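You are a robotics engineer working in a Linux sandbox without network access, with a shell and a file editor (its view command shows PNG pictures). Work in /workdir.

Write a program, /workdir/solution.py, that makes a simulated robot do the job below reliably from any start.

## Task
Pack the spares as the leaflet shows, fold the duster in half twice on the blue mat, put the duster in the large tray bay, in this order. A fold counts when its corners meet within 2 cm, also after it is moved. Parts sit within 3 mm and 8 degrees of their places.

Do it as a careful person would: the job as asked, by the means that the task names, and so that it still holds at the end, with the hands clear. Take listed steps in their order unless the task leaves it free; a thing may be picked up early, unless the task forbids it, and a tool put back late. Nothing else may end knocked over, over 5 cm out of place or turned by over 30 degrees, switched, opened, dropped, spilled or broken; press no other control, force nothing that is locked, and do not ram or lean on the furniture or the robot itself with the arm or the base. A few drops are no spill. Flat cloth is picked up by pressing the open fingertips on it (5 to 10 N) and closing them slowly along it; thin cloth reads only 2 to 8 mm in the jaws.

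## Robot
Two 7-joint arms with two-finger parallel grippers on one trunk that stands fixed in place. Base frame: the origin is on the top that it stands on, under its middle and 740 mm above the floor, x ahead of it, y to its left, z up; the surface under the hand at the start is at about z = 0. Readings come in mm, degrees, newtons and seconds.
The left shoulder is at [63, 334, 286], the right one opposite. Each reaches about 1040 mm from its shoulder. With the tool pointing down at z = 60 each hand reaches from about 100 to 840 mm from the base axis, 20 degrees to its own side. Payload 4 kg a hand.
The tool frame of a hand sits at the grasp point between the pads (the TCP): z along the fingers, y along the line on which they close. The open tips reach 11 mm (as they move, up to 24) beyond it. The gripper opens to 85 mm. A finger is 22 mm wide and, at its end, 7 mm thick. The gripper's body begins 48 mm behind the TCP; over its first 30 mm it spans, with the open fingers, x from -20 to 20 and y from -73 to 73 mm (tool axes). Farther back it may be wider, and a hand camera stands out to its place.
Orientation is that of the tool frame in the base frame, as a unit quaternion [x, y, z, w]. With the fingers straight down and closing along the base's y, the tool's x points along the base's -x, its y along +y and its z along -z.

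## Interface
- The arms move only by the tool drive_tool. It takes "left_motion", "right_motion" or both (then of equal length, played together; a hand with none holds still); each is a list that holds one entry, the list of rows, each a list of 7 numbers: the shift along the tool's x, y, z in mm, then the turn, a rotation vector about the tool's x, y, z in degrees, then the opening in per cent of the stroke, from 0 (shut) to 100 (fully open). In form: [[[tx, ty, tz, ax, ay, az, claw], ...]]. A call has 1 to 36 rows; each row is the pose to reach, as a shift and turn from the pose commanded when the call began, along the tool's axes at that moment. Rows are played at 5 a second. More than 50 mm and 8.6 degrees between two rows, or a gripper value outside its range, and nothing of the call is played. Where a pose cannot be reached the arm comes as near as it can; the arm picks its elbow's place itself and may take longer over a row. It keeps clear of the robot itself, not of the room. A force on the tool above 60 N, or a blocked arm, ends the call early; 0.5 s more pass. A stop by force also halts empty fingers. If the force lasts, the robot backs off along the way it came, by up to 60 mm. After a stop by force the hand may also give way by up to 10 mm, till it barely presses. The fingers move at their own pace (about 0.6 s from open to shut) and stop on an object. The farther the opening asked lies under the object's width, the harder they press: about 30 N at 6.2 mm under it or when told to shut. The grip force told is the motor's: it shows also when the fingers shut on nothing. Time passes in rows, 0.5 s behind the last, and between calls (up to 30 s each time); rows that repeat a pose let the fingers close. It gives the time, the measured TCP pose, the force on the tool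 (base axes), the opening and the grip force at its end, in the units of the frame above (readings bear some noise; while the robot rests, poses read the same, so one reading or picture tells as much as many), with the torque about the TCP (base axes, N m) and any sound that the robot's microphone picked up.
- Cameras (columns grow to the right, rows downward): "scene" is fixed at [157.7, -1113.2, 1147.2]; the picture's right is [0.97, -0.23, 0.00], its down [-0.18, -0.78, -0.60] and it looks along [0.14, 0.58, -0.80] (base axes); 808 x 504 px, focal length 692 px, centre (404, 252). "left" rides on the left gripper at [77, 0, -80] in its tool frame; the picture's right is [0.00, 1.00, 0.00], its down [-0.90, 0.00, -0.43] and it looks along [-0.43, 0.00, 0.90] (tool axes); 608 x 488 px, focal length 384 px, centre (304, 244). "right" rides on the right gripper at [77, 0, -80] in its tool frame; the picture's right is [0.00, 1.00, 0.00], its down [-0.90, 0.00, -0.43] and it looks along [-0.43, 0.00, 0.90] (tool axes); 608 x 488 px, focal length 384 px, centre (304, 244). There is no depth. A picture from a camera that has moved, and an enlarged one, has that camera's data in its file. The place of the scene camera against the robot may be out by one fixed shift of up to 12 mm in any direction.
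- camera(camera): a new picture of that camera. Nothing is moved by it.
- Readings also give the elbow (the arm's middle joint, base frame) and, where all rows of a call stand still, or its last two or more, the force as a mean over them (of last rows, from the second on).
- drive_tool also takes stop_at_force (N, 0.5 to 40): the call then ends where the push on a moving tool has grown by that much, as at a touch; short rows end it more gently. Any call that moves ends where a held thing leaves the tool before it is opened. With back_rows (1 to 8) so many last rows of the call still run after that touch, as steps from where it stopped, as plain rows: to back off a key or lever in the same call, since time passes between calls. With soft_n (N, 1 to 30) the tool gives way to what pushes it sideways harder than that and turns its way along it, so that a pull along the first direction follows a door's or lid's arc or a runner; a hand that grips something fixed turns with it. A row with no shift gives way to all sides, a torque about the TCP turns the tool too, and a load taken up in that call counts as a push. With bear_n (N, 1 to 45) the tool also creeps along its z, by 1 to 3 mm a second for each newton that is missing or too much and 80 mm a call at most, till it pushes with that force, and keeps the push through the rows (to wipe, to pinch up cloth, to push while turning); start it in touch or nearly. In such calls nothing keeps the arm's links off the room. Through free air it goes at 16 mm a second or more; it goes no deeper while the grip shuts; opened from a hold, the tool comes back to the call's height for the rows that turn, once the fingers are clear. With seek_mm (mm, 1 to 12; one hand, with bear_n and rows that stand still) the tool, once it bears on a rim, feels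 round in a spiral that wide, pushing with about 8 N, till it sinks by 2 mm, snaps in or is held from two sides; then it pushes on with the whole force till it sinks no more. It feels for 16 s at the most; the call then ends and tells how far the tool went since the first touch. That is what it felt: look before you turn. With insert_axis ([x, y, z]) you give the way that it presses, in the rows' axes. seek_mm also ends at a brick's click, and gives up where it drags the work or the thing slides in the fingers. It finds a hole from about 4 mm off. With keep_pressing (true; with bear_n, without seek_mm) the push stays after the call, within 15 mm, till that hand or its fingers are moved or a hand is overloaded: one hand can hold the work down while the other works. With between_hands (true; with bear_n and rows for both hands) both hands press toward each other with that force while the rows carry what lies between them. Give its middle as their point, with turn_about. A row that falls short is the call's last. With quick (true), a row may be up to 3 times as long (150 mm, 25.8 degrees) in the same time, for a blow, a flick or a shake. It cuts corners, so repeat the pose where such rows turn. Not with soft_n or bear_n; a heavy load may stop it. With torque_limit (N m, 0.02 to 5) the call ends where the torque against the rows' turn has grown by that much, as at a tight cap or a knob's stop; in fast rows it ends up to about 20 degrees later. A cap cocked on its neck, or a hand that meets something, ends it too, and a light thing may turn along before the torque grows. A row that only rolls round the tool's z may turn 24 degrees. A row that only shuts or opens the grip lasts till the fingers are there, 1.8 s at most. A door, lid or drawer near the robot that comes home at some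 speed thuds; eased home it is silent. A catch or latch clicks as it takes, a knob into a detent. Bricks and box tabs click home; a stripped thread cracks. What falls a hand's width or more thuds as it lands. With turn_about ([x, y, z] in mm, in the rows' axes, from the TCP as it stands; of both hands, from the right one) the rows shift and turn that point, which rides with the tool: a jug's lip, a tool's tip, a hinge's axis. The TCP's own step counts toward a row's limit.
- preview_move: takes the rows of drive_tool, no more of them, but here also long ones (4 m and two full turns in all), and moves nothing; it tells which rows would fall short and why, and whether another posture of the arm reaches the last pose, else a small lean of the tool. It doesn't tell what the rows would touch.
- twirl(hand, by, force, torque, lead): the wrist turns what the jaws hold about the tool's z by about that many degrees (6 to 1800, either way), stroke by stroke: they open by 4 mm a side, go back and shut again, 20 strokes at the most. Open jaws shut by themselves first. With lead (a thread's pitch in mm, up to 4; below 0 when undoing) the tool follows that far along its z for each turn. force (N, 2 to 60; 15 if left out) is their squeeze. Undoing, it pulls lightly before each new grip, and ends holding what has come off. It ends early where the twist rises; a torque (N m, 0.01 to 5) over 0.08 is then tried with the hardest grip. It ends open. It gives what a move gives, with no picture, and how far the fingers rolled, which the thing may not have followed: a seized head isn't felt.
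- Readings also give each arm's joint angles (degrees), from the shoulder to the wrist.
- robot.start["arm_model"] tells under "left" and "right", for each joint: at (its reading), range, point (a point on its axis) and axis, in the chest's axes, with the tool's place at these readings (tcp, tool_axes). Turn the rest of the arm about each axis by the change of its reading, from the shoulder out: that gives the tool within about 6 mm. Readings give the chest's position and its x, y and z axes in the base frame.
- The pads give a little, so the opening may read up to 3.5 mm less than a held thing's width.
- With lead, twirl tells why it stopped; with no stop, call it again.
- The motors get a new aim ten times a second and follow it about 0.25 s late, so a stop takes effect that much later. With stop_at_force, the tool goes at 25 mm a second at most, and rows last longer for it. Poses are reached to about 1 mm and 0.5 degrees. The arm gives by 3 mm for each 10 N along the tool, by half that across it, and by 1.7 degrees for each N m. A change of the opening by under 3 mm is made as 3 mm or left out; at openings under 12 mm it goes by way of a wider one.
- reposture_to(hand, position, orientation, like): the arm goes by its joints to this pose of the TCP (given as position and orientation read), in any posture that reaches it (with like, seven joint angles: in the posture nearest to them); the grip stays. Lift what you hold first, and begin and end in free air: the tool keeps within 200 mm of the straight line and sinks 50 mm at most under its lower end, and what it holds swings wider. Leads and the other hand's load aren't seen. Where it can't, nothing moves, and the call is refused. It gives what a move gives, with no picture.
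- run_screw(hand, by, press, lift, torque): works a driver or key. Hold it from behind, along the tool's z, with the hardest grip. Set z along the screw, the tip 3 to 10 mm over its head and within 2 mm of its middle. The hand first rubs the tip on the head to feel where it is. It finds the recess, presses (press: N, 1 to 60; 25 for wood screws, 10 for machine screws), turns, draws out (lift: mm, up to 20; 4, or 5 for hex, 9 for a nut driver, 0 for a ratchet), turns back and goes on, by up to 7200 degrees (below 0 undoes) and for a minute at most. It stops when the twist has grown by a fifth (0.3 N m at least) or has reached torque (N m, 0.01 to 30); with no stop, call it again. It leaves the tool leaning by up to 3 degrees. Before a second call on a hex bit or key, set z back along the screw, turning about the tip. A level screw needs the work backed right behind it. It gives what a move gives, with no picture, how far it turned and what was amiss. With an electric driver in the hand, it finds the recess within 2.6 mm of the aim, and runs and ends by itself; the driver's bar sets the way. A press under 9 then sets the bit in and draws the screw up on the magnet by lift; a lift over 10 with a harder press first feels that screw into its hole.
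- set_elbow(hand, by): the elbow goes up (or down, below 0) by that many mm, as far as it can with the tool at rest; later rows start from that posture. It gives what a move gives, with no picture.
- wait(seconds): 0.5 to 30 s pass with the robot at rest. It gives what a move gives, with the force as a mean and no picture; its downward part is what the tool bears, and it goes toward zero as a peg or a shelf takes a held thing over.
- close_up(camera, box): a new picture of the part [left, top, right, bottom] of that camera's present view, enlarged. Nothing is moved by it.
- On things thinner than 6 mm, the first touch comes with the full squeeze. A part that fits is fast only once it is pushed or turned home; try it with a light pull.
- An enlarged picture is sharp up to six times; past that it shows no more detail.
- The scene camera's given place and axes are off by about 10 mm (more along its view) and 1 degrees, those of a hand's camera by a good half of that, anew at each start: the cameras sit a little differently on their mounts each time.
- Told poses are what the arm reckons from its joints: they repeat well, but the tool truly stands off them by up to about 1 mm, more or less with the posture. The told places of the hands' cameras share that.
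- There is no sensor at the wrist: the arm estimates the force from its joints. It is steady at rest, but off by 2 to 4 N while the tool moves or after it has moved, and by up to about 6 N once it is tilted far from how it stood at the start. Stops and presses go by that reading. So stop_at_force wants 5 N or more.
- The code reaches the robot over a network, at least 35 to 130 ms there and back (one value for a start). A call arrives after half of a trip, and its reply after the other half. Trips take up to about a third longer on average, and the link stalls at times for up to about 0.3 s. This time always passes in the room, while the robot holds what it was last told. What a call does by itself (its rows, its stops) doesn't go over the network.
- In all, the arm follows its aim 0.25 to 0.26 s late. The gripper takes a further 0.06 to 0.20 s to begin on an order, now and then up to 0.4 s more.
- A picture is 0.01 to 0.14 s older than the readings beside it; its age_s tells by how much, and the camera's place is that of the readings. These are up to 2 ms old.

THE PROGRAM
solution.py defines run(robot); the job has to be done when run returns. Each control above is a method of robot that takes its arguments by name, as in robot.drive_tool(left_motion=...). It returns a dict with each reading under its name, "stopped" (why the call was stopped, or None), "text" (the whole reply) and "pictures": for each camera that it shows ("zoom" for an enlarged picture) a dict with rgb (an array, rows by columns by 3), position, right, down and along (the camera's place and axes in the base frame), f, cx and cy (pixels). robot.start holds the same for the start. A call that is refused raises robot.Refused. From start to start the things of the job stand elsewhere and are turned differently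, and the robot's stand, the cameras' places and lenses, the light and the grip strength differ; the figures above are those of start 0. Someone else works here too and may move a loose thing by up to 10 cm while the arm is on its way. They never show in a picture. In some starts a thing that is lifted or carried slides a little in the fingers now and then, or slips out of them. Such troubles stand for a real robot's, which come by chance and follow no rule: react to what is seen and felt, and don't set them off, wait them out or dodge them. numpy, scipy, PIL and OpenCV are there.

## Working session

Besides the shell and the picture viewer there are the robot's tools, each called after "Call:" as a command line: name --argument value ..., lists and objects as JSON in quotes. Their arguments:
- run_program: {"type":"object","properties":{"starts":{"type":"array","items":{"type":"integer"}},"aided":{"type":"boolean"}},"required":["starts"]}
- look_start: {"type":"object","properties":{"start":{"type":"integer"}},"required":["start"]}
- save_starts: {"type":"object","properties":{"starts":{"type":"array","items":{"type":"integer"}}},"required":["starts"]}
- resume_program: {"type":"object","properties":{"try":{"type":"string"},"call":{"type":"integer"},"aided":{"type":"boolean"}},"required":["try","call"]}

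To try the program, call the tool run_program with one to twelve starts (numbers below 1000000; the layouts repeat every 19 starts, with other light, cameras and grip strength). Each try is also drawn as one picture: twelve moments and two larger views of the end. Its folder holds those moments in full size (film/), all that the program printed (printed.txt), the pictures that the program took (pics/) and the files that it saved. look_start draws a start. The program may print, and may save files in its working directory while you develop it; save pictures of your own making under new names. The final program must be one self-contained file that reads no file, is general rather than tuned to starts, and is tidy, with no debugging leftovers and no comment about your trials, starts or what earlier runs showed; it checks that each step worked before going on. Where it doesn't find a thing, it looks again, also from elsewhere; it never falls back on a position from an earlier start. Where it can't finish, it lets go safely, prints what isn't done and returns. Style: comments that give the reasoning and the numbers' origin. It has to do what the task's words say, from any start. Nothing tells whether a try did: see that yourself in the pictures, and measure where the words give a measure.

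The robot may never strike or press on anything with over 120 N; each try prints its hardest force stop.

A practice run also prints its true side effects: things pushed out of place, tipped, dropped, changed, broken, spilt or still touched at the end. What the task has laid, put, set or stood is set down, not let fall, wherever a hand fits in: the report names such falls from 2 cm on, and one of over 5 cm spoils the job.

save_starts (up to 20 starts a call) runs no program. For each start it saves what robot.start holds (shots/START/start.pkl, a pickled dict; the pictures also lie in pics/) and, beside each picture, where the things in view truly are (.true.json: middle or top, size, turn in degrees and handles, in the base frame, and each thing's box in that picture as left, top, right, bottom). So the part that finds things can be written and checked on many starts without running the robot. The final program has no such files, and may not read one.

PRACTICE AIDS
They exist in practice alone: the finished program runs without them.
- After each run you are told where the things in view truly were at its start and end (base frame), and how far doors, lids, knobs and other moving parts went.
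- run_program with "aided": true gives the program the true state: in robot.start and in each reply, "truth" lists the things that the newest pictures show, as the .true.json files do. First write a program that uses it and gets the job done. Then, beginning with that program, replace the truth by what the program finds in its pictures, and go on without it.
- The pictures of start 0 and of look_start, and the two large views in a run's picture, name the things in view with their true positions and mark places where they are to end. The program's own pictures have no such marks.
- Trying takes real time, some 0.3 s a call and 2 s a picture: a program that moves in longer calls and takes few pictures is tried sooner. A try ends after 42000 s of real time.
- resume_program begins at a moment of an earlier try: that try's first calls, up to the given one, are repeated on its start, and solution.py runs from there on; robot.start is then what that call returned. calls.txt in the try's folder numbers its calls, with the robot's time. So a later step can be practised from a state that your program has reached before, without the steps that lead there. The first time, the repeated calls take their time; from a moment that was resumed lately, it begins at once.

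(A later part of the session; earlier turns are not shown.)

```bash
cd /workdir; sed -n 420,601p dev/src/g_fold.py; cat dev/src/z_run.py; cat dev/st.py; cat dev/f.sh
```

```text
            self.track(us, [(-38, 130), (15, 120), (55, 98), (115, 48), (150, 24), (170, 14)], 12.0)
            log("  held", self.arms.width("left"), self.arms.width("right"))
        self.let_go(*HANDS, gap=34.0)

    def take_edge(self, hand, edge, inward, yaw, layers, draw=0.0, depths=(61, 74), ease=0):
        """Take all layers at an edge, where a pinch would gather only the top one. One finger presses on them and
        draws the top layer inward by `draw`. Then the other comes down on the mat and shoves the edge up to the
        first. Gives how far from the edge they are held, or None."""
        arms, high = self.arms, LAYER * layers

        def pose(inner, gap, level, z):   # the hand rolls so that the outer finger is on that level
            tips = at_height(edge, MAT_TOP + (high + level) / 2 + z) + (inner - max(gap, 8) / 2) * inward
            return Pose.of_tips(tips, yaw, np.degrees((high - level) / (max(gap, 14) + 7)) * inward, gap)
        self.bench.park(OTHER[hand])
        for depth in depths:   # enough for the layers to arch up between the fingers
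            wide = depth + 10
            down = [pose(depth - draw, wide, 5 * (draw > 0), z) for z in (60, 10, 3, -1, -1)]
            shut = [pose(depth, gap, 0, -1.8) for gap in (wide, *closing(wide))]
            if not arms.can({hand: [down[0], down[-1], shut[-1]]}):
                log("  no take")
                return None
            arms.go(**{hand: down[0]})
            arms.go(8.0, **{hand: down[1:]})
            if draw > 0:
                arms.go(4.0, **{hand: [pose(depth, wide, 5, -1)] * 2})
            if ease:
                arms.play({hand: [p for p in shut if p.gap >= ease + 3] + [pose(depth, ease, 0, -1.8)] * 2}, bear_n=10)
                log("  arched", snap=1)
                arms.play({hand: [pose(depth - ease + max(gap, 8), gap, 0, z) for gap, z in
                                  ((ease, 1), (ease, 3), (ease - 4, 4), ((ease + 9) / 2, 5), (13, 5), (0, 5), (0, 5), (0, 5))]})
            else:
                arms.play({hand: shut}, bear_n=10)
            arms.go(3.0, **{hand: [arms.aim[hand].but(gap=0.0).shifted(4 * UP)] * 5})
            log("  taken", depth, draw, arms.width(hand), snap=1)
            # The top layer alone, doubled, reads 2 mm. A kink that stands across the jaws keeps them from the inner layers.
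            if 2.2 < arms.width(hand) < (7.5 if depth < depths[-1] else 99):
                return depth
            arms.play({hand: [pose(depth, gap, 0, 0) for gap in (14, 25, 40, 55, wide)]})
            arms.lift(110, hand)
            draw = 0.0
        return None

    def fold_twice(self, outline, quad, shift):
        """Turn the right end over onto the left one like a page. The top layer's corners lie `shift` to the
        right of the bottom one's. False if it wasn't got hold of."""
        arms, share = self.arms, 0.66   # held nearer the open side, which would otherwise trail behind
        start, end = (share * hem + (1 - share) * fold for hem, fold in ((quad[0], quad[3]), (quad[1], quad[2])))
        along = unit(end - start)
        start, yaw = outline.edge(start, along), self.yaw - 90 + wrap(bearing(along) - self.yaw)
        if (depth := self.take_edge("left", start, along, yaw, 2, max(P["draw"] + share * shift, 0))) is None:
            return False
        held, hinge = arms.aim["left"].but(gap=0.0), at_height((start + end) / 2, 0)
        radius = (end - start) @ along / 2 - depth + P["radius"]
        # The fingers lean over with the page as far as the trunk lets them, so that the hem flops outward when they open.
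        for lean in (35, 20, 5):
            arc = [Pose.of_tips(hinge - radius * np.cos(np.pi * t) * along + (8 + 10 * t + 0.8 * radius * np.sin(np.pi * t)) * UP,
                                yaw, -lean * t * along, 0.0) for t in np.linspace(0, 1, 9)[2:]]
            out = arc[-1].but(lean=-lean / 2 * along, gap=24.0)
            away = [out.shifted(45 * along + 2 * UP), out.shifted(50 * along + 60 * UP)]
            if arms.can({"left": [arc[-1].but(gap=24.0), *away]}):
                break
        arms.go(8.0, left=[held.shifted(3 * along + 15 * UP), held.shifted(18 * along + 40 * UP)])
        arms.go(12.0, left=arc)
        arms.jaws(2, left=24.0)
        arms.go(6.0, left=away)
        log("  turned", lean, snap=1)
        return True

    def measure(self, hand, place, height, length):
        """Outline and corners of the folded duster, the open right and left ones first; no corners unless it
        is half its width by this length."""
        self.bench.park(OTHER[hand])
        outline = self.view_of(hand, place, height)
        if not outline.area:
            return outline, None
        quad = outline.quad(self.mat.yaw)[::-1]
        log(" measure", lengths(quad), *outline.misfit(quad), outline.whole, snap=1)
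        return outline, quad if np.all(abs(lengths(quad) - (length, DUSTER / 2 + 3) * 2) < P["slack"]) else None

    def apart(self, hand, place):
        """How far the corners of the twice folded duster are from meeting, as far as they show."""
        quad = self.measure(hand, place, 330, DUSTER / 2 + 3)[1]
        if quad is None:
            return np.inf
        self.feel(hand, quad, 1, (45, 20, 13))
        top, other = self.corner(hand, quad, 1)
        self.sure = [top]
        log(" APART", hand, np.linalg.norm(top - other), np.linalg.norm((top - quad[1])[:2]), snap=1)
        return max(np.linalg.norm((top - p)[:2]) for p in (other, quad[1]))

    def fold(self):
        """Spread it and fold it twice. Gives how far its corners are from meeting."""
        self.fold_once(self.spread())
        self.sure = []
        return self.fold_again()

    def fold_again(self):
        middle = self.mat(40, 115)
        outline, quad = self.measure("left", middle, 500, DUSTER)
        if quad is None:
            return np.inf
        for k in (0, 1):
            self.roll_out(quad[k], outward(quad, k), outline.misfit(quad)[0][k], 2)
        for _ in range(3):
            outline, quad = self.measure("left", middle, 500, DUSTER)
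            if quad is None:
                break
            for k in (0, 1):
                self.feel("left", quad, k, (40, 13))
            (right, right_under), (left, left_under) = (self.corner("left", quad, k) for k in (0, 1))
            along = unit(quad[0] - quad[1])
            shift = (right - right_under + left - left_under) @ along   # the bottom layer shows at one end only
            log(" shift", shift)
            if max(np.linalg.norm(right - right_under), np.linalg.norm(left - left_under)) > 30:
                break
            if self.fold_twice(outline, quad, shift):
                self.roll_out(0.7 * quad[1] + 0.3 * quad[2], -along, 28, 4)
                top = self.corner("left", quad, 1)[0]
                if (short := (top - quad[1]) @ along) > 12:
                    self.roll_out(0.9 * quad[1] + 0.1 * quad[2], -along, min(short / 2, 30), 4)
                return self.apart("left", (quad[1] + quad[2]) / 2 + DUSTER / 4 * along)
        return np.inf

    # ---- putting away

    def stow(self):
        """Take it by the second fold, which leaves its corners untouched, and lay it in the bay.
        False if it wasn't got hold of."""
        arms, tray, share = self.arms, self.bench.tray, P["share"]
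        for _ in range(2):
            outline, quad = self.measure("left", self.mat(-20, 115), 330, DUSTER / 2 + 3)
            if quad is None:
                return False
            quad = quad[[2, 1, 0, 3]] if P["side"] else quad
            ahead = unit(quad[0] + quad[3] - quad[1] - quad[2])
            edge = outline.edge(share * quad[0] + (1 - share) * quad[3], -ahead)
            if depth := self.take_edge("right", edge, -ahead, 135 + wrap(bearing(ahead) - 45), 4, 0, (P['depth'],), P['ease']):
                break
        else:
            return False

        def pose(place, z, way, lean=20, gap=0.0):   # the fingers point back to the cloth that trails from them
            return Pose.of_tips(at_height(place, z), 135 + wrap(bearing(way) - 45), -lean * way, gap)
        start = edge - (depth - 4) * ahead
        if P["hang"]:
            arms.go(10.0, right=[pose(start + d * ahead, z, ahead, lean) for d, z, lean in ((2, 20, 12), (-8, 55, 20), (-8, 125, 20))])
            arms.go(20.0, right=pose(tray(-55, -64), 125, tray.u))
            log("  gate", arms.width("right"), snap=1)
            path = ((-52, 88, 20), (-25, 60, 20), (10, 32, 20), (45, 12, 15))
        else:
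            gate = tray(-175, -35)
            way = unit(at_height(gate - start - 25 * ahead, 0))
            arms.go(10.0, right=[pose(start + 3 * ahead, 18, ahead, 15), pose(start + 25 * ahead, 40, unit(ahead + way))])
            arms.go(15.0, right=[pose(start + 25 * ahead + 50 * way, 45, way), pose(gate - 30 * way, 50, way), pose(gate, 60, unit(way + tray.u))])
            log("  gate", arms.width("right"), snap=1)
            path = ((-110, 62, 20), (-50, 56, 20), (0, 32, 20), (45, 12, 15))
        arms.go(12.0, right=[pose(tray(u, -64), z, tray.u, lean) for u, z, lean in path])
        log("  landed", arms.width("right"), snap=1)
        arms.go(6.0, right=pose(tray(45, -64), TRAY_FLOOR + 4 * LAYER, tray.u, -3))
        arms.play({"right": [pose(tray(42 + gap / 2, -64), TRAY_FLOOR + 4 * LAYER + gap / 20 - 1, tray.u, -6, gap) for gap in (14, 24, 34, 44)]})
        arms.go(6.0, right=arms.aim["right"].shifted(-25 * tray.u))
        arms.lift(120, "right")
        log("  opened", snap=1)
        self.stroke(tray(0, -64), tray.u, 4, [(d, z) for d in (10, 28, 46, 64) for z in (22, 8, 2, -3, -3, 8, 22)], 15.0)
        log("  patted", snap=1)
        return True

    def in_bay(self):
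        """Whether all of it lies within the bay's walls."""
        tray = self.bench.tray
        outline = self.view_of("right", tray(*BAY_CENTRE), 330)
        return outline.area > 0 and np.all(abs(tray.local(outline.points) - BAY_CENTRE) < BAY_HALF)


def closing(wide):
    """Openings for a slow pinch. Under 12 mm each step would go by way of a wider one, so the last stretch is one step."""
    return [wide, wide, wide, *np.arange(wide - 4, 12.5, -4), 0, 0, 0]


ROUNDS = 14
LIMITS = (16, 25)
P = dict(natural=0.6, radius=7, draw=10, share=0.55, hang=1, slack=18, side=0, depth=61, ease=27)


# --------------------------------------------------------------------------- the job

def log(*words, show=False, snap=0):
    pass


def fold_and_stow(bench, packer):
    """Begin again from the open duster until it lies in the bay with its corners together."""
    folder = Folder(bench)
    for limit in LIMITS:
        if folder.fold() < limit:
            if packer and not packer.sits(SPARES[-1]):
                packer.misplaced()   # finds the tray anew
            if folder.stow() and folder.in_bay() and folder.apart("right", bench.tray(*BAY_CENTRE)) < limit + 2:
                return
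        log(" REDO", round(bench.arms.now["time_s"]))
    raise Trouble("the duster does not lie in the bay with its corners together")


def clear_hands(bench):
    """Set down whatever a hand still holds, and take both out of the way."""
    arms = bench.arms
    for hand in HANDS:
        if arms.width(hand) > 1.0 and arms.now[hand + "_grip_force"] > 6:
            arms.touch(hand, max(arms.aim[hand].place[2] - 30, 1), 6)
            arms.jaws(3, **{hand: min(arms.width(hand) + 20, STROKE)})
        arms.lift(HOVER, hand)
    for hand in HANDS:
        bench.park(hand)


def run(robot):
    bench = Bench(robot)
    packer = Packer(bench)
    undone = "the spares are not packed, and the duster is not folded or put away"
    try:
        bench.get_bearings()
        packer.pack_all()
        undone = "the duster is not folded and put away"
        fold_and_stow(bench, packer)
        undone = "the spares are not all in place"
        if wrong := packer.misplaced():
            raise Trouble(f"the {wrong[0].name} has left its holder")
        print("Done: the spares are packed, and the folded duster lies in the bay.")
    except (Trouble, robot.Refused) as trouble:
        print(f"Not done: {undone} ({trouble}).")
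    clear_hands(bench)
"""dev: statistics harness for whole cloth runs (truth at each snap, corners listed top layer first)"""
import sys; sys.path.insert(0,'/workdir/dev')
from ex import *
ORD=[None]; B=[None]; SV0=[]; SIDES=['turned','gate','opened']
def corners(r=None):
    t=cl.TRUTH[0] if r is None else next((t for t in r.get('truth',[]) if t['name']=='duster'),None)
    return np.array(t['own_corners']) if t and 'own_corners' in t else None
def text(C):
    if C is None: return ''
    b=B[0]; C=C if ORD[0] is None else C[ORD[0]]
    return show(np.c_[b.mat.local(C),C[:,2]])
def snap(name,s):
    b=B[0]
    if isinstance(s,View):
        C=corners(); name=name.strip()
        if C is not None and ORD[0] is not None and name in('tip','corner') and cl.spread_of(C)<60:
            keep(s.plan(s.rgb,Frame(C.mean(0),b.mat.yaw+90),10,64,.4)[40:280,:320],f'{dv.start_no()}:{dv.CALLS[0]} {name} {cl.spread_of(C):.0f}')
        elif name=='raised': keep(s.rgb,f'{dv.start_no()}:{dv.CALLS[0]} {name}')
        return text(C)
    if name.strip() in('measure','APART','FLAT'): return text(corners())
    if name.strip() in SIDES:
        if not SV0: SV0.append(View(b.robot.camera(camera='scene')['pictures']['scene']))
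        h='left' if name.strip()=='turned' else 'right'
        x,y=SV0[0].project(at_height(b.arms.measured(h).place-40*b.mat.u,20)); r=b.robot.close_up(camera='scene',box=[int(x-80),int(y-60),int(x+80),int(y+60)])
        keep(r['pictures']['zoom']['rgb'],f'{dv.start_no()}:{dv.CALLS[0]} '+name); return text(corners(r))
    return text(corners(b.robot.camera(camera='scene'))) if cl.TRUTH[0] else ''
_fold_once=Folder.fold_once
def fold_once(s,quad,*a):
    C=corners()
    if C is not None: ORD[0]=[int(np.linalg.norm(C-quad[k],axis=1).argmin()) for k in(0,3,2,1)]
    dv.log(' FLAT',round(s.arms.now['time_s']),text(C)); pickle.dump(ORD[0],open('ord.pkl','wb'))
    return _fold_once(s,quad,*a)
import pickle
Folder.fold_once=fold_once
def attach(b,run=None):
    B[0]=b; dv.SNAP[0]=snap; dv.QUIET=True
    if run: ORD[0]=pickle.load(open(f'/workdir/runs/{run}/ord.pkl','rb')); pickle.dump(ORD[0],open('ord.pkl','wb'))
def whole(robot,pack=True,**p):
    """the real program, with logging"""
    main.P.update(p); init=main.Bench.__init__
    def hook(s,r): init(s,r); attach(s)
    main.Bench.__init__=hook
    if pack: return main.run(robot)
    b=Bench(robot); b.get_bearings()
    try: main.fold_and_stow(b,None); print('done')
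    except Trouble as t: print(t)


def once(robot,**p):
    """cloth only; fold 1 is repeated once if need be, and whatever comes of fold 2 is stowed"""
    main.P.update(p); main.ROUNDS=10; b=Bench(robot); attach(b); b.get_bearings(); F=Folder(b); turned=[]
    _m=F.fold_twice
    def m(*a): r=_m(*a); r and turned.append(1); return r
    F.fold_twice=m
    try:
        for k in range(2):
            d=F.fold()
            if turned: break
            dv.log(' REDO',round(b.arms.now['time_s']))
        else: return
        ok=F.stow(); dv.log(' STOWED',ok)
        if ok: F.apart('right',b.tray(*BAY_CENTRE))
    except Trouble as t: print(t)
_measure=Folder.measure
def measure(s,hand,place,height,length):
    o,q=_measure(s,hand,place,height,length)
    if hand=='right' and o.area: keep(o.view.rgb[:330,84:524],f'{dv.start_no()}:{dv.CALLS[0]} bay')
    return o,q
Folder.measure=measure
#!/bin/bash
# fold part of the logs
for d in /workdir/runs/$1; do echo == $(basename $d) $(tail -2 $d/printed.txt | cut -c1-200); awk '/FLAT/{on=1} /REDO/{print; on=0} on' $d/log.txt | grep -Ev " truth|pinched| held|${2:-zzzz}" | sed 's/  */ /g' | cut -c1-${3:-140}; done
```

```bash
cd /workdir; cat dev/src/a_head.py dev/src/c_move.py dev/src/d_bench.py
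```

```text
"""Pack the spares, fold the duster twice on the mat and lay it in the large tray bay.

Lengths are in mm and angles in degrees. Sizes of the things are their catalogue sizes;
where the things stand is always read from the pictures of the two hand cameras.
"""
import cv2
import numpy as np
from scipy import ndimage
from scipy.optimize import least_squares
from scipy.spatial.transform import Rotation

HANDS = ("left", "right")
UP = np.array([0.0, 0.0, 1.0])
STROKE = 85.0                              # full opening of the jaws
CAMERA_AT = np.array([77.0, 0.0, -80.0])   # hand camera in the tool frame
CAMERA_TILT = 25.5                         # its axis against the tool's: asin(0.43)
WRIST = 310.0                              # TCP to the centre of the wrist
SHOULDER = {"left": np.array([63.0, 334, 286]), "right": np.array([63.0, -334, 286])}
FOLDED_ARM = 262.0                         # least shoulder-to-wrist span the elbow allows

# The tray in its own frame: u along the rows of holders, v from the bay to the holders.
TRAY_HALF = (113.0, 165.0)
TRAY_FLOOR, TRAY_RIM = 4.0, 24.0
BAY_CENTRE, BAY_HALF = (0.0, -64.0), (110.0, 95.0)
DIVIDER = 31.0                             # v of the wall between the bay and the holders
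RING_TOP, RING_WALL = 20.0, 3.0
MAT_HALF, MAT_TOP = 190.0, 3.0
DUSTER = 270.0                             # side of the open duster


class Spare:
    """A part. `bands` are its stretches as (colour, width, (from height, to height)), the telling one
    first; `tips` is the height above its foot at which the fingertips hold it; `seat` is its holder
    in the tray frame and `holder` that holder's colour."""

    def __init__(self, name, size, height, bands, tips, seat, holder):
        self.name, self.size, self.height, self.bands = name, size, height, bands
        self.tips, self.seat, self.holder = tips, seat, holder
        self.colour, _, self.band = bands[0]
        self.boxy = size[0] != size[1]
        self.two_headed = bands[0][0] == bands[-1][0]   # both ends look alike from afar
        self.radius = np.hypot(*size) / 2 if self.boxy else size[0] / 2
        self.play = 1.0 if self.boxy else 1.5     # between it and its holder, each side
        self.skin, self.normals, self.paint = self.sample()
        self.colours = np.array([colour for colour, _, _ in bands])[self.paint]

    def sample(self):
        """Some 300 evenly spread points of the surface, with their normals and their band's number."""
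        x, y, z = grid = np.mgrid[-20:20, -20:20, -2:66] + 0.5
        solid = np.zeros(x.shape, int)
        for k, (_, width, (low, high)) in enumerate(self.bands):
            across = (abs(x) < width / 2) & (abs(y) < self.size[1] / 2) if self.boxy else np.hypot(x, y) < width / 2
            solid[across & (low < z) & (z < high)] = k + 1
        slope = -np.array(np.gradient(ndimage.gaussian_filter(np.float32(solid > 0), 1.0)))
        shell = np.flatnonzero((solid > 0) & ~ndimage.binary_erosion(solid > 0))
        chosen = np.random.default_rng(0).permutation(shell)[:300]
        normals = slope.reshape(3, -1).T[chosen]
        normals /= np.linalg.norm(normals, axis=1, keepdims=True) + 1e-9
        return grid.reshape(3, -1).T[chosen] + normals / 2, normals, solid.ravel()[chosen] - 1


def nozzle(colour, u):
    return Spare(colour + " nozzle", (18, 18), 46, ((colour, 18, (13, 31)), ("brass", 18, (0, 13))), 19, (u, 65), colour)


# In the order of the leaflet's steps 2 to 7, each with the holder that the leaflet shows.
SPARES = (
    Spare("oil dropper", (30, 30), 74, (("amber", 30, (1, 47)), ("amber", 23, (47, 52)), ("plain", 16, (52, 64))),
          26, (-81, 129), "amber"),
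    Spare("grease pot", (36, 36), 32, (("blue", 36, (24, 32)), ("plain", 34, (0, 24))), 20, (-27, 129), "blue"),
    Spare("test wire spool", (33, 33), 34, (("black", 33, (32, 34)), ("copper", 30, (2, 32)), ("black", 33, (0, 2))),
          20, (27, 129), "brown"),
    Spare("fuse pack", (36, 22), 32, (("plain", 36, (0, 32)),), 19, (81, 129), "bright"),
    Spare("spare sensor", (22, 22), 46, (("black", 22, (36, 46)), ("plain", 21, (0, 36))), 22, (81, 65), "black"),
    nozzle("green", 27), nozzle("yellow", -27), nozzle("red", -81),
)
RINGED = tuple(s for s in SPARES if s.holder in ("amber", "blue", "green", "yellow", "red"))   # these mark the tray


class Trouble(Exception):
    """A step that could not be finished."""


def heading(angle):
    a = np.radians(angle)
    return np.array([np.cos(a), np.sin(a), 0.0])


def bearing(d):
    return np.degrees(np.arctan2(d[1], d[0]))


def wrap(angle, period=360.0):
    return (angle + period / 2) % period - period / 2


def unit(d):
    return d / max(np.linalg.norm(d), 1e-9)


def at_height(p, z):
    return np.array([p[0], p[1], z], float)


class Frame:
    """A place and a turn on the table; calling it maps (u, v, z) to the base frame."""

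    def __init__(self, centre, yaw):
        self.centre, self.yaw = at_height(centre, 0), float(yaw)
        self.u, self.v = heading(yaw), heading(yaw + 90)

    def __call__(self, u, v, z=0.0):
        u, v, z = (np.asarray(x, float)[..., None] for x in (u, v, z))
        return self.centre + u * self.u + v * self.v + z * UP

    def local(self, p):
        d = np.asarray(p, float)[..., :2] - self.centre[:2]
        return np.stack([d @ self.u[:2], d @ self.v[:2]], -1)


# --------------------------------------------------------------------------- motion

def tip_length(gap):
    """How far the fingertips stand beyond the TCP: the linkage draws them back as the jaws open."""
    return float(np.interp(gap, (0, 20, 45, 60, STROKE), (24, 24, 21.5, 18, 11)))


class Pose:
    """A TCP pose. At yaw 0 the jaws close along the base's y, and the camera is always on the side
    yaw + 180. `lean` is a level vector: where the fingers point, and by how many degrees off plumb.
    The wrists can turn from yaw -30 to 300, so yaws are never wrapped."""

    def __init__(self, place, yaw, lean=np.zeros(3), gap=None):
        self.place, self.yaw, self.lean, self.gap = np.array(place, float), yaw, np.array(lean, float), gap

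    @property
    def turn(self):
        tip = Rotation.from_rotvec(np.cross(self.lean, UP), degrees=True)
        return tip * Rotation.from_euler("z", self.yaw, degrees=True) * Rotation.from_quat([0, 1, 0, 0])

    def but(self, **changes):
        return Pose(**{**vars(self), **changes})

    def shifted(self, d):
        return self.but(place=self.place + d)

    def toward(self, other, t):
        mix = [a + t * (b - a) for a, b in zip((self.place, self.yaw, self.lean), (other.place, other.yaw, other.lean))]
        return Pose(*mix, other.gap)

    def eased(self, hand, way=None):
        """Near its own foot the arm can't hold the tool plumb, as the elbow folds only so far. Lean the
        fingers toward `way` (by default toward the foot) until the wrist is far enough out."""
        way = unit(at_height(SHOULDER[hand] - self.place, 0)) if way is None else way
        for extra in np.arange(0, 45, 0.5):
            pose = self.but(lean=self.lean + extra * way)
            if np.linalg.norm(pose.place - pose.turn.apply(WRIST * UP) - SHOULDER[hand]) >= FOLDED_ARM:
                break
        return pose

    @staticmethod
    def of_tips(tips, yaw, lean, gap):
        """The pose that has the middle between the fingertips at `tips`."""
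        pose = Pose(tips, yaw, lean, gap)
        return pose.shifted(-pose.turn.apply(tip_length(gap) * UP))

    @staticmethod
    def looking(target, distance, yaw, slant=0.0, gap=0.0):
        """The pose whose camera looks at `target`, `slant` degrees off straight down."""
        pose = Pose(target, yaw, (CAMERA_TILT - slant) * heading(yaw + 180), gap)
        axis = np.array([-np.sin(np.radians(CAMERA_TILT)), 0, np.cos(np.radians(CAMERA_TILT))])
        return pose.shifted(-pose.turn.apply(distance * axis + CAMERA_AT))


class Arms:
    """Absolute moves on top of drive_tool, whose rows count from the pose last commanded."""

    def __init__(self, robot):
        self.robot, self.now = robot, robot.start
        self.aim, self.unsure = {}, set()
        for hand in HANDS:
            self.aim[hand] = self.measured(hand, 0.0).but(gap=min(self.width(hand), STROKE))

    def measured(self, hand, near=None):
        turn = Rotation.from_quat(self.now[hand + "_orientation"])
        axis = turn.apply(UP)
        lean = unit(at_height(axis, 0)) * np.degrees(np.arccos(np.clip(-axis[2], -1, 1)))
        yaw = bearing((Rotation.from_rotvec(np.cross(UP, lean), degrees=True) * turn).apply([-1, 0, 0]))
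        near = self.aim[hand].yaw if near is None else near
        gap = self.aim[hand].gap if hand in self.aim else None
        return Pose(self.now[hand + "_position"], near + wrap(yaw - near), lean, gap)

    def width(self, hand):
        return self.now[hand + "_gripper_width"]

    def force(self, hand):
        return np.array(self.now[hand + "_contact_force"], float)

    def motions(self, rows):
        """{hand: [Pose, ...]} as the robot takes it: along the tool's axes, from the pose last commanded."""
        motions = {}
        for hand, poses in rows.items():
            back = self.aim[hand].turn.inv()
            motions[hand + "_motion"] = [[
                [*back.apply(p.place - self.aim[hand].place).tolist(),
                 *(back * p.turn).as_rotvec(degrees=True).tolist(),
                 float(np.clip((p.gap or 0) / STROKE * 100, 0, 100))] for p in poses]]
        return motions

    def can(self, rows):
        """Whether the arms could pass through {hand: [Pose, ...]}, by the robot's own reckoning."""
        return "fall short" not in self.robot.preview_move(**self.motions(rows))["text"]

    def play(self, rows, **options):
        """Drive through {hand: [Pose, ...]}. True if every row was played and reached."""
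        for first in range(0, len(next(iter(rows.values()))), 36):
            chunk = {hand: poses[first:first + 36] for hand, poses in rows.items()}
            self.now = self.robot.drive_tool(**self.motions(chunk), **options)
            done = not self.now["stopped"]
            for hand, poses in chunk.items():
                self.aim[hand] = poses[-1]
                there = self.measured(hand)
                off = np.linalg.norm(there.place - poses[-1].place)
                twist = np.degrees((there.turn.inv() * poses[-1].turn).magnitude())
                loaded = np.linalg.norm(self.force(hand)) > 5
                # After a stop or a press the robot's aim is only roughly known, and a loaded arm gives:
                # take the reading for it, and once more when the hand is next in free air.
                if self.now["stopped"] or "bear_n" in options or off > 8 or twist > 3:
                    self.aim[hand] = there
                    self.unsure.add(hand)
                    done = done and ("bear_n" in options or (off < 15 and twist < 5))
                elif not loaded and (hand in self.unsure or off > 2.5 or twist > 1):
                    self.aim[hand] = there
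                    self.unsure.discard(hand)
            if not done:
                return False
        return True

    def go(self, step=45.0, ease=None, **ways):
        """Straight lines through the waypoints given as left= and right=, `step` mm a row. Other
        keywords go to drive_tool. A waypoint without a gap keeps the jaws as they are."""
        options = {k: ways.pop(k) for k in list(ways) if k not in HANDS}
        ways = {hand: way if isinstance(way, list) else [way] for hand, way in ways.items()}
        rows = {hand: [self.aim[hand]] for hand in ways}
        for goals in zip(*ways.values()):
            legs = {}
            for hand, goal in zip(ways, goals):
                start = rows[hand][-1]
                legs[hand] = start, goal.but(gap=start.gap if goal.gap is None else goal.gap).eased(hand, ease)
            # A row may turn by 8.6 degrees; 6.5 leaves room for the easing on the way.
            count = int(np.ceil(max(max(np.linalg.norm(a.place - b.place) / step,
                                        (abs(a.yaw - b.yaw) + np.linalg.norm(a.lean - b.lean)) / 6.5, 0.1)
                                    for a, b in legs.values())))
            while True:
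                new = {hand: [a] + [a.toward(b, k / count).eased(hand, ease) for k in range(1, count + 1)]
                       for hand, (a, b) in legs.items()}
                jerk = max((p.turn.inv() * q.turn).magnitude() for r in new.values() for p, q in zip(r, r[1:]))
                if np.degrees(jerk) < 8.3 or count > 100:
                    break
                count += 1 + count // 4
            for hand in ways:
                rows[hand] += new[hand][1:]
        return self.play({hand: r[1:] for hand, r in rows.items()}, **options)

    def reposture(self, hand, pose, joints):
        """Go there by the joints, into the posture nearest to these angles, if the robot finds a way."""
        try:
            self.now = self.robot.reposture_to(hand=hand, position=pose.place.tolist(),
                                               orientation=pose.turn.as_quat().tolist(), like=joints)
        except self.robot.Refused:
            return
        self.aim[hand] = self.measured(hand, pose.yaw)

    def settle(self, hand, pose):
        """Go there and take out what the joints' friction leaves over, about a millimetre."""
        self.go(30.0, **{hand: pose})
        for _ in range(2):
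            there = self.measured(hand)
            if np.linalg.norm((there.place - pose.place)[:2]) < 0.4:
                break
            self.aim[hand] = there
            self.go(**{hand: pose})

    def jaws(self, steps=1, **gaps):
        self.play({hand: [self.aim[hand].but(gap=self.aim[hand].gap + (gap - self.aim[hand].gap) * k / steps)
                          for k in range(1, steps + 1)] for hand, gap in gaps.items()})

    def lift(self, z, *hands, step=30.0):
        """Straight up to that height, for those of the hands that are lower."""
        ways = {h: self.aim[h].but(place=at_height(self.aim[h].place, z)) for h in hands if self.aim[h].place[2] < z}
        return self.go(step, **ways) if ways else True

    def touch(self, hand, depth, force=5.0):
        """Sink by `depth` at most, until something is felt. True if it was."""
        self.go(3.0, stop_at_force=force, **{hand: self.aim[hand].shifted(-depth * UP)})
        return "force" in (self.now["stopped"] or "")


# --------------------------------------------------------------------------- the bench

PARKED = {"left": Pose((220, 110, 330), 135), "right": Pose((420, -470, 330), 135)}
ELBOW_UP = {"left": [54, -5, 0, 107, 0, 78, -2], "right": [-21, 10, 0, 91, 0, 79, -21]}   # joints there, with the rolls at 0
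HOVER = 165.0   # TCP height from which what lies under the tool shows clear of the fingers and their load


class Bench:
    """The robot with what it has learnt about its cameras and the table."""

    def __init__(self, robot):
        self.robot, self.arms = robot, Arms(robot)
        self.mount = {hand: np.zeros(6) for hand in HANDS}
        self.white = {hand: np.ones(3) for hand in HANDS}
        self.tray = self.mat = None

    def look(self, hand, pose=None):
        if pose is not None:
            self.arms.go(**{hand: pose})
        picture = self.robot.camera(camera=hand)["pictures"][hand]
        return View(picture, self.mount[hand], self.white[hand])

    def park(self, hand):
        """Up and back toward the arm's own side, in one line: a stretched arm can't go straight up.
        Work near its foot can wind the upper arm round, which would cost it reach; that is undone here."""
        arms, pose = self.arms, PARKED[hand]
        if np.linalg.norm(arms.aim[hand].place - pose.place) > 5:
            arms.go(**{hand: pose})
        if abs(np.subtract(arms.now[hand + "_joint angles"], ELBOW_UP[hand])).max() > 35:
            arms.reposture(hand, pose, ELBOW_UP[hand])

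    def find_tray(self):
        """Look over the right arm's part of the table until the tray shows."""
        for x, y in ((400, -430), (480, -300), (420, -600), (300, -560), (560, -460)):
            tray = self.look("right", Pose((x, y, 330), 135)).tray()
            if tray is not None:
                self.tray = tray
                return
        raise Trouble("the tray was not found")

    def rings(self, view, reach, spares=RINGED):
        """Sightings of those empty holders that lie clear of the picture's edge and the fingers."""
        found = []
        for spare in spares:
            x, y = view.project(self.tray(*spare.seat, RING_TOP / 2))
            if 35 < x < 573 and 35 < y < (255 if abs(x - 304) < 150 else 300):
                centre, quality = view.holder(spare, self.tray, reach)
                if quality > 0.4:
                    found.append((view, spare, view.project(centre)))
        return found

    def learn_tray(self):
        """Find the tray. Its grey floor tells the right camera's colour cast, its rings the true mount."""
        self.find_tray()
        # Near and far, turned and shifted: only so do a mount's shift and its twist come apart.
        views = [self.look("right", Pose(self.tray(u, v, z), self.tray.yaw + yaw)) for u, v, z, yaw in
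                 ((-30, 30, 300, 180), (-20, 90, 170, 180), (-30, 70, 160, 265), (40, 110, 290, 265), (-30, 110, 170, 90))]
        floor = np.concatenate([view.plan(view.rgb, Frame(self.tray(u, -10), 0), TRAY_FLOOR, 16, 2).reshape(-1, 3)
                                for view in views for u in (-55, 55)])
        grey = np.median(floor[floor.min(axis=1) > 75], axis=0)   # not the fingers, nor outside the picture
        self.white["right"] = grey / grey[1]
        for view in views:
            view.set_white(self.white["right"])
        for reach in (20, 5):
            seen = [s for view in views for s in self.rings(view, reach)]
            if len(seen) < 10:
                return False
            self.mount["right"], self.tray, miss = fit_mount(
                views, lambda tray: [view.project(tray(*spare.seat, (TRAY_FLOOR + RING_TOP) / 2)) - px for view, spare, px in seen],
                self.tray, self.mount["right"])
        log("calibrated right", self.mount["right"], len(seen), miss, self.tray.centre, self.tray.yaw)
        return miss < 0.6

    def learn_mat(self):
        """Find the mat, with its u toward the tray. Its blue and its edges calibrate the left camera."""
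        for x, y in ((130, -110), (300, -100), (200, 50), (250, -220)):
            view = self.look("left", Pose.looking((x, y, 0), 480, 135))
            if (mat := view.mat()) is not None:
                break
        else:
            return False
        toward = bearing(self.tray.centre - mat.centre)
        self.mat = mat = Frame(mat.centre, toward + wrap(mat.yaw - toward, 90))
        blue = np.median(view.rgb[view.colour("mat") > 0.9], axis=0)
        self.white["left"] = blue / blue[1] / np.exp((-0.31, 0, 0.26))   # the mat's own colour under white light
        views = [self.look("left", Pose.looking(mat(u, v), distance, mat.yaw + yaw, slant)) for u, v, distance, yaw, slant in
                 ((-40, 40, 480, 180, 0), (-110, 150, 240, 180, 25), (-70, 90, 330, 100, 20), (90, 110, 250, 180, 5), (20, 90, 400, 260, 10))]
        for reach in (25, 6):
            seen = [(view, k, view.mat_edge(Frame(self.mat.centre, self.mat.yaw + k), reach)) for view in views for k in (0, 90, 180, 270)]
            if sum(len(px) for _, _, px in seen) < 60:
                return False
            self.mount["left"], self.mat, miss = fit_mount(
                views, lambda mat: [(Frame(mat.centre, mat.yaw + k).local(view.hit(px, MAT_TOP))[:, 0] - MAT_HALF)
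                                    * view.f / view.place[2] for view, k, px in seen], self.mat, self.mount["left"])
        log("calibrated left", self.mount["left"], sum(len(px) for _, _, px in seen), miss, self.mat.centre, self.mat.yaw, show=True)
        return miss < 0.6

    def get_bearings(self):
        self.arms.jaws(left=0, right=0)   # shut fingers hide least of the picture
        self.park("left")
        if not any(self.learn_tray() for _ in range(3)):
            raise Trouble("the right camera could not be calibrated on the tray's rings")
        self.park("right")
        if not any(self.learn_mat() for _ in range(3)):
            raise Trouble("the blue mat was not found")
        self.park("left")
```

```bash
cd /workdir; cat dev/src/f_outline.py; cat dev/dv.py; cat dev/build.sh
```

```text
# --------------------------------------------------------------------------- the duster's shape

class Corner:
    """A tip of the silhouette: where it is, the ways its two edges run, the angle between them, and
    how like a square corner of one flat layer it is (0 to 1). A place on a hem may stand in for the
    corner that lies `short` mm farther on."""

    def __init__(self, place, edges, angle, clean, short=0.0):
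        self.place, self.edges, self.angle, self.clean, self.short = place, edges, angle, clean, short


class Outline:
    """The duster's silhouette on the level z: `points` in the base frame, anticlockwise, a millimetre apart."""
    HALF = 400

    def __init__(self, view, z):
        self.view, self.frame = view, Frame(view.place, 0)
        cover = np.uint8(self.plan(view.colour("orange"), z) > 0.5)
        blobs = cv2.findContours(cv2.morphologyEx(cover, cv2.MORPH_OPEN, np.ones((3, 3), np.uint8)),
                                 cv2.RETR_EXTERNAL, cv2.CHAIN_APPROX_NONE)[0]
        blob = max(blobs, key=cv2.contourArea, default=None)
        self.area = 0.0 if blob is None else cv2.contourArea(blob)
        if self.area < 3500:   # the oil dropper has its colour too, but even a tight wad is larger
            self.area = 0.0
            return
        self.mask = cv2.drawContours(np.zeros_like(cover), [blob], 0, 1, -1) > 0
        ring = blob[:, 0, ::-1] - float(self.HALF)
        ring = ring if cv2.contourArea(np.float32(ring), oriented=True) > 0 else ring[::-1]
        ring = ndimage.gaussian_filter1d(ring, 1.2, axis=0, mode="wrap")
        run = np.r_[0, np.cumsum(np.linalg.norm(np.diff(ring, axis=0), axis=1))]
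        self.points = self.frame(*(np.interp(np.arange(run[-1]), run, x) for x in ring.T), z)
        self.middle = self.frame(*(np.argwhere(self.mask).mean(axis=0) - self.HALF), z)
        x, y = view.project(self.points).T
        # Shut fingers reach up to row 310 in the middle of the picture, their knuckles to row 420.
        self.whole = bool(np.all((abs(x - 304) < 298) & (y > 5) & (y < np.clip(250 + abs(x - 304), 304, 410))))
        # Where the cloth slopes, its nap shines pale; the edge of a layer casts a shadow.
        depth, light = (cv2.GaussianBlur(self.plan(image, z), (0, 0), 1.5) for image in (view.rg - view.bg, view.light))
        self.flat = self.mask & (depth > np.percentile(depth[self.mask], 85) - 0.22) & (np.hypot(*np.gradient(light)) < 0.02)

    def plan(self, image, z):
        return self.view.plan(image, self.frame, z, self.HALF, 1.0)

    def likeness(self, place, inward, angle, radius):
        """How well the cloth round `place` agrees with a flat wedge of that angle: overlap over union."""
        u, v = np.mgrid[-radius:radius + 1, -radius:radius + 1]
        near = np.hypot(u, v) < radius
        wedge = near & (abs(wrap(bearing((u, v)) - inward)) < angle / 2)
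        a, b = np.round(self.frame.local(place)).astype(int) + self.HALF
        mask, flat = (np.pad(m, radius)[a:a + len(u), b:b + len(u)] for m in (self.mask, self.flat))
        return (flat & wedge).sum() / (mask & near | wedge).sum()

    def corners(self):
        ahead, back = (np.roll(self.points, k, axis=0) - self.points for k in (-26, 26))
        angles = (bearing(back.T) - bearing(ahead.T)) % 360
        found = []
        for i in np.flatnonzero((angles == ndimage.minimum_filter1d(angles, 41, mode="wrap")) & (angles < 135)):
            ring = np.roll(self.points, -i, axis=0)
            found.append(Corner(ring[0], [unit(ring[40 * k] - ring[6 * k]) for k in (1, -1)], angles[i],
                                self.likeness(ring[0], bearing(ahead[i]) + angles[i] / 2, 90, 50)))
        return found

    def pairs(self):
        """Places that two hands might take: any two tips, or a clean corner and a place far along its hem.
        The corner at that hem's end is often doubled over, and only falls open if it is left free."""
        corners = self.corners()
        pairs = [(a, b) for a in corners for b in corners if a is not b]
        for corner in (c for c in corners if c.clean > 0.6):
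            ring = np.roll(self.points, -np.linalg.norm(self.points - corner.place, axis=1).argmin(), axis=0)
            for k in (1, -1):
                end, held = ring[240 * k % len(ring)], ring[220 * k % len(ring)]
                if np.linalg.norm(end - corner.place) > 232 and self.straight(corner.place, end):
                    back = unit(ring[190 * k] - end)
                    stand_in = Corner(end, [back], 180, self.likeness(held, bearing(back) - 90 * k, 180, 32), DUSTER - 240)
                    pairs += [(corner, stand_in), (stand_in, corner)]
        return pairs

    def farthest(self, way):
        return self.points[np.argmax(self.points @ way)]

    def straight(self, a, b):
        """Whether the silhouette runs straight from a to b."""
        along = a + np.linspace(0.1, 0.9, 17)[:, None] * (b - a)
        return np.linalg.norm(along[:, None] - self.points, axis=2).min(axis=1).max() < 12

    def edge(self, near, inward):
        """The place by `near` where a finger that comes along `inward` meets the silhouette."""
        way = Frame(near, bearing(inward))
        x, y = way.local(self.points).T
        met = x[(abs(y) < 11) & (abs(x) < 45)]
        return way(np.median(met) if len(met) else 0.0, 0, near[2])

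    def quad(self, yaw):
        """Corners of the four straight lines that fit it best, anticlockwise from the one nearest to yaw + 45."""
        centre, _, turn = cv2.minAreaRect(np.float32(self.points[:, :2]))
        lines = []
        for k in range(4):
            side = Frame(centre, yaw + wrap(turn - yaw, 90) + 90 * k)
            x, y = side.local(self.points).T
            on = self.points[(x > 0.5 * x.max()) & (abs(y) < 0.75 * abs(y).max()), :2]
            dx, dy, x0, y0 = cv2.fitLine(np.float32(on), cv2.DIST_L1, 0, 0.01, 0.001).ravel()
            lines.append((dy, -dx, dx * y0 - dy * x0))
        meets = np.cross(lines, np.roll(lines, -1, axis=0))
        return np.c_[meets[:, :2] / meets[:, 2:], np.full(4, self.points[0, 2])]

    def misfit(self, quad):
        """How far each corner of the quad is from the silhouette, and the silhouette at worst from its sides."""
        sides = np.float32(quad[:, :2])
        return (np.linalg.norm(quad[:, None] - self.points, axis=2).min(axis=1),
                max(abs(cv2.pointPolygonTest(sides, (float(x), float(y)), True)) for x, y, _ in self.points[::3]))


def layers_at(view, frame):
    """Of a stack that fills the quarter u, v < 0 of `frame`: the corner of its top layer, and the corner
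    that shows farthest from it, each as (u, v). The edge of a layer shows on the next one as a thin dark line."""
    half, step = 70, 0.5
    blobs, _ = ndimage.label(view.plan(view.colour("orange"), frame, frame.centre[2] + 7, half, step) > 0.5)
    cover = np.uint8(blobs == np.bincount(blobs.ravel(), blobs.ravel() > 0).argmax())   # not the amber spares beside it
    inner = np.float32(cv2.erode(cover, np.ones((7, 7), np.uint8)))
    light = view.plan(view.light + view.rg / 2, frame, frame.centre[2] + 7, half, step) * inner
    wide, fine = (cv2.GaussianBlur(light, (0, 0), s) / (cv2.GaussianBlur(inner, (0, 0), s) + 1e-6) for s in (5, 1))
    # Averaged along either hem, the line has no gaps where the layers touch, and the grain is down to 0.005.
    lines = np.max([ndimage.gaussian_filter((wide - fine) * inner, blur) for blur in ((9, 0), (0, 9))], axis=0)
    marks, _ = ndimage.label(lines > 0.019, np.ones((3, 3)))
    spans = np.array([0] + [np.hypot(a.stop - a.start, b.stop - b.start) * step for a, b in ndimage.find_objects(marks)])
    free = (cover > 0) & (spans[marks] < 18)
    # Rays from well inside end where the top layer does.
    ways, reach = np.array([heading(a)[:2] for a in np.arange(0, 91)]), np.arange(0, 100, step)
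    cells = (-48 + ways[:, None] * reach[:, None] + half) / step
    ends = ndimage.median_filter(reach[ndimage.map_coordinates(free, cells.T, order=0).argmin(axis=0)], 5)
    rim = -48 + ways * ends[:, None]
    cloth = np.argwhere(cover) * step - half
    top, tips = rim[rim.sum(axis=1).argmax()], cloth[(cloth @ [[1, 1, 0.4], [0.4, 1, 1]]).argmax(axis=0)]
    return top, tips[np.linalg.norm(tips - top, axis=1).argmax()]


def lengths(quad):
    """Of a quad's sides: far, left, near, right."""
    return np.linalg.norm(quad - np.roll(quad, -1, axis=0), axis=1)


def outward(quad, k):
    """The way that halves a quad's corner."""
    return unit(unit(quad[k] - quad[k ^ 1]) + unit(quad[k] - quad[3 - k]))
import sys,os,pickle,re; sys.path.insert(0,'/workdir/dev')
import numpy as np, importlib, main
importlib.reload(main)
np.set_printoptions(precision=1,suppress=True,linewidth=170)
def fmt(w):
    if isinstance(w,(float,np.floating)): return f'{w:.2f}'.rstrip('0').rstrip('.')
    return str(w)
LOG=[]; BENCH=[]
SNAP=[None]
def log(*w,show=False,snap=0):
    if snap and SNAP[0]: w=(*w,SNAP[0](w[0],snap))
    s=' '.join(map(fmt,w)); LOG.append(s)
    with open('log.txt','a') as f: f.write(f'[{CALLS[0]}] '+s+'\n')
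    if (show and not QUIET) or VERBOSE: print(s)
    if BENCH and BENCH[0].tray is not None:
        b=BENCH[0]; pickle.dump(dict(mount=b.mount,white=b.white,tray=(b.tray.centre,b.tray.yaw),mat=b.mat and (b.mat.centre,b.mat.yaw)),open('bench.pkl','wb'))
VERBOSE=False; QUIET=False; CALLS=[0]
main.log=log
_init=main.Bench.__init__
class Counted:
    def __init__(s,r): s._r=r
    def __getattr__(s,k):
        a=getattr(s._r,k)
        if not callable(a) or k=='Refused': return a
        def f(*x,**y):
            CALLS[0]+=1; r=a(*x,**y)
            if 'left_joint angles' in r:
                with open('joints.txt','a') as fj: fj.write(f"{CALLS[0]} "+' | '.join(' '.join(f'{x:.0f}' for x in (*r[h+'_position'],))+' : '+' '.join(f'{x:.0f}' for x in r[h+'_joint angles']) for h in main.HANDS)+'\n')
            if k=='drive_tool':
                st=r['stopped']; note=[]
                if st and 'as was asked' not in st: note.append(st[:150])
                for h in main.HANDS:
                    F=np.array(r[h+'_contact_force'])
                    if np.linalg.norm(F)>12: note.append(f'{h} F {F}')
                    if r[h+'_elbow'][2]<260: note.append(f"{h} elbow {r[h+'_elbow']}")
                note+=[f'{q}: {str(r[q])[:100]}' for q in r if not q.startswith(('stops so far','left_','right_','chest','time_s','text','truth','pictures','stopped','left joints allow','right joints allow'))]
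                if note: log('  !!',*note)
            return r
        return f
def init(s,robot): _init(s,Counted(robot)); BENCH[:]=[s]
main.Bench.__init__=init
def start_no(): return int(re.search(r'start(\d+)',os.getcwd()).group(1))
def restore(robot,run,call=0):
    """Bench with the calibration of an earlier try, for resume_program"""
    b=main.Bench(robot); d=pickle.load(open(f'/workdir/runs/{run}/bench.pkl','rb')); CALLS[0]=call
    b.mount,b.white,b.tray=d['mount'],d['white'],main.Frame(*d['tray']); b.mat=d['mat'] and main.Frame(*d['mat'])
    return b
_play=main.Arms.play
def play(s,rows,**o):
    ok=_play(s,rows,**o)
    if not ok and not s.now['stopped']: log('  !! short',*[(h[0],(s.measured(h).place-r[-1].place).round().tolist()) for h,r in rows.items()])
    return ok
main.Arms.play=play
#!/bin/bash
cat /workdir/dev/src/*.py > /workdir/dev/main.py
```

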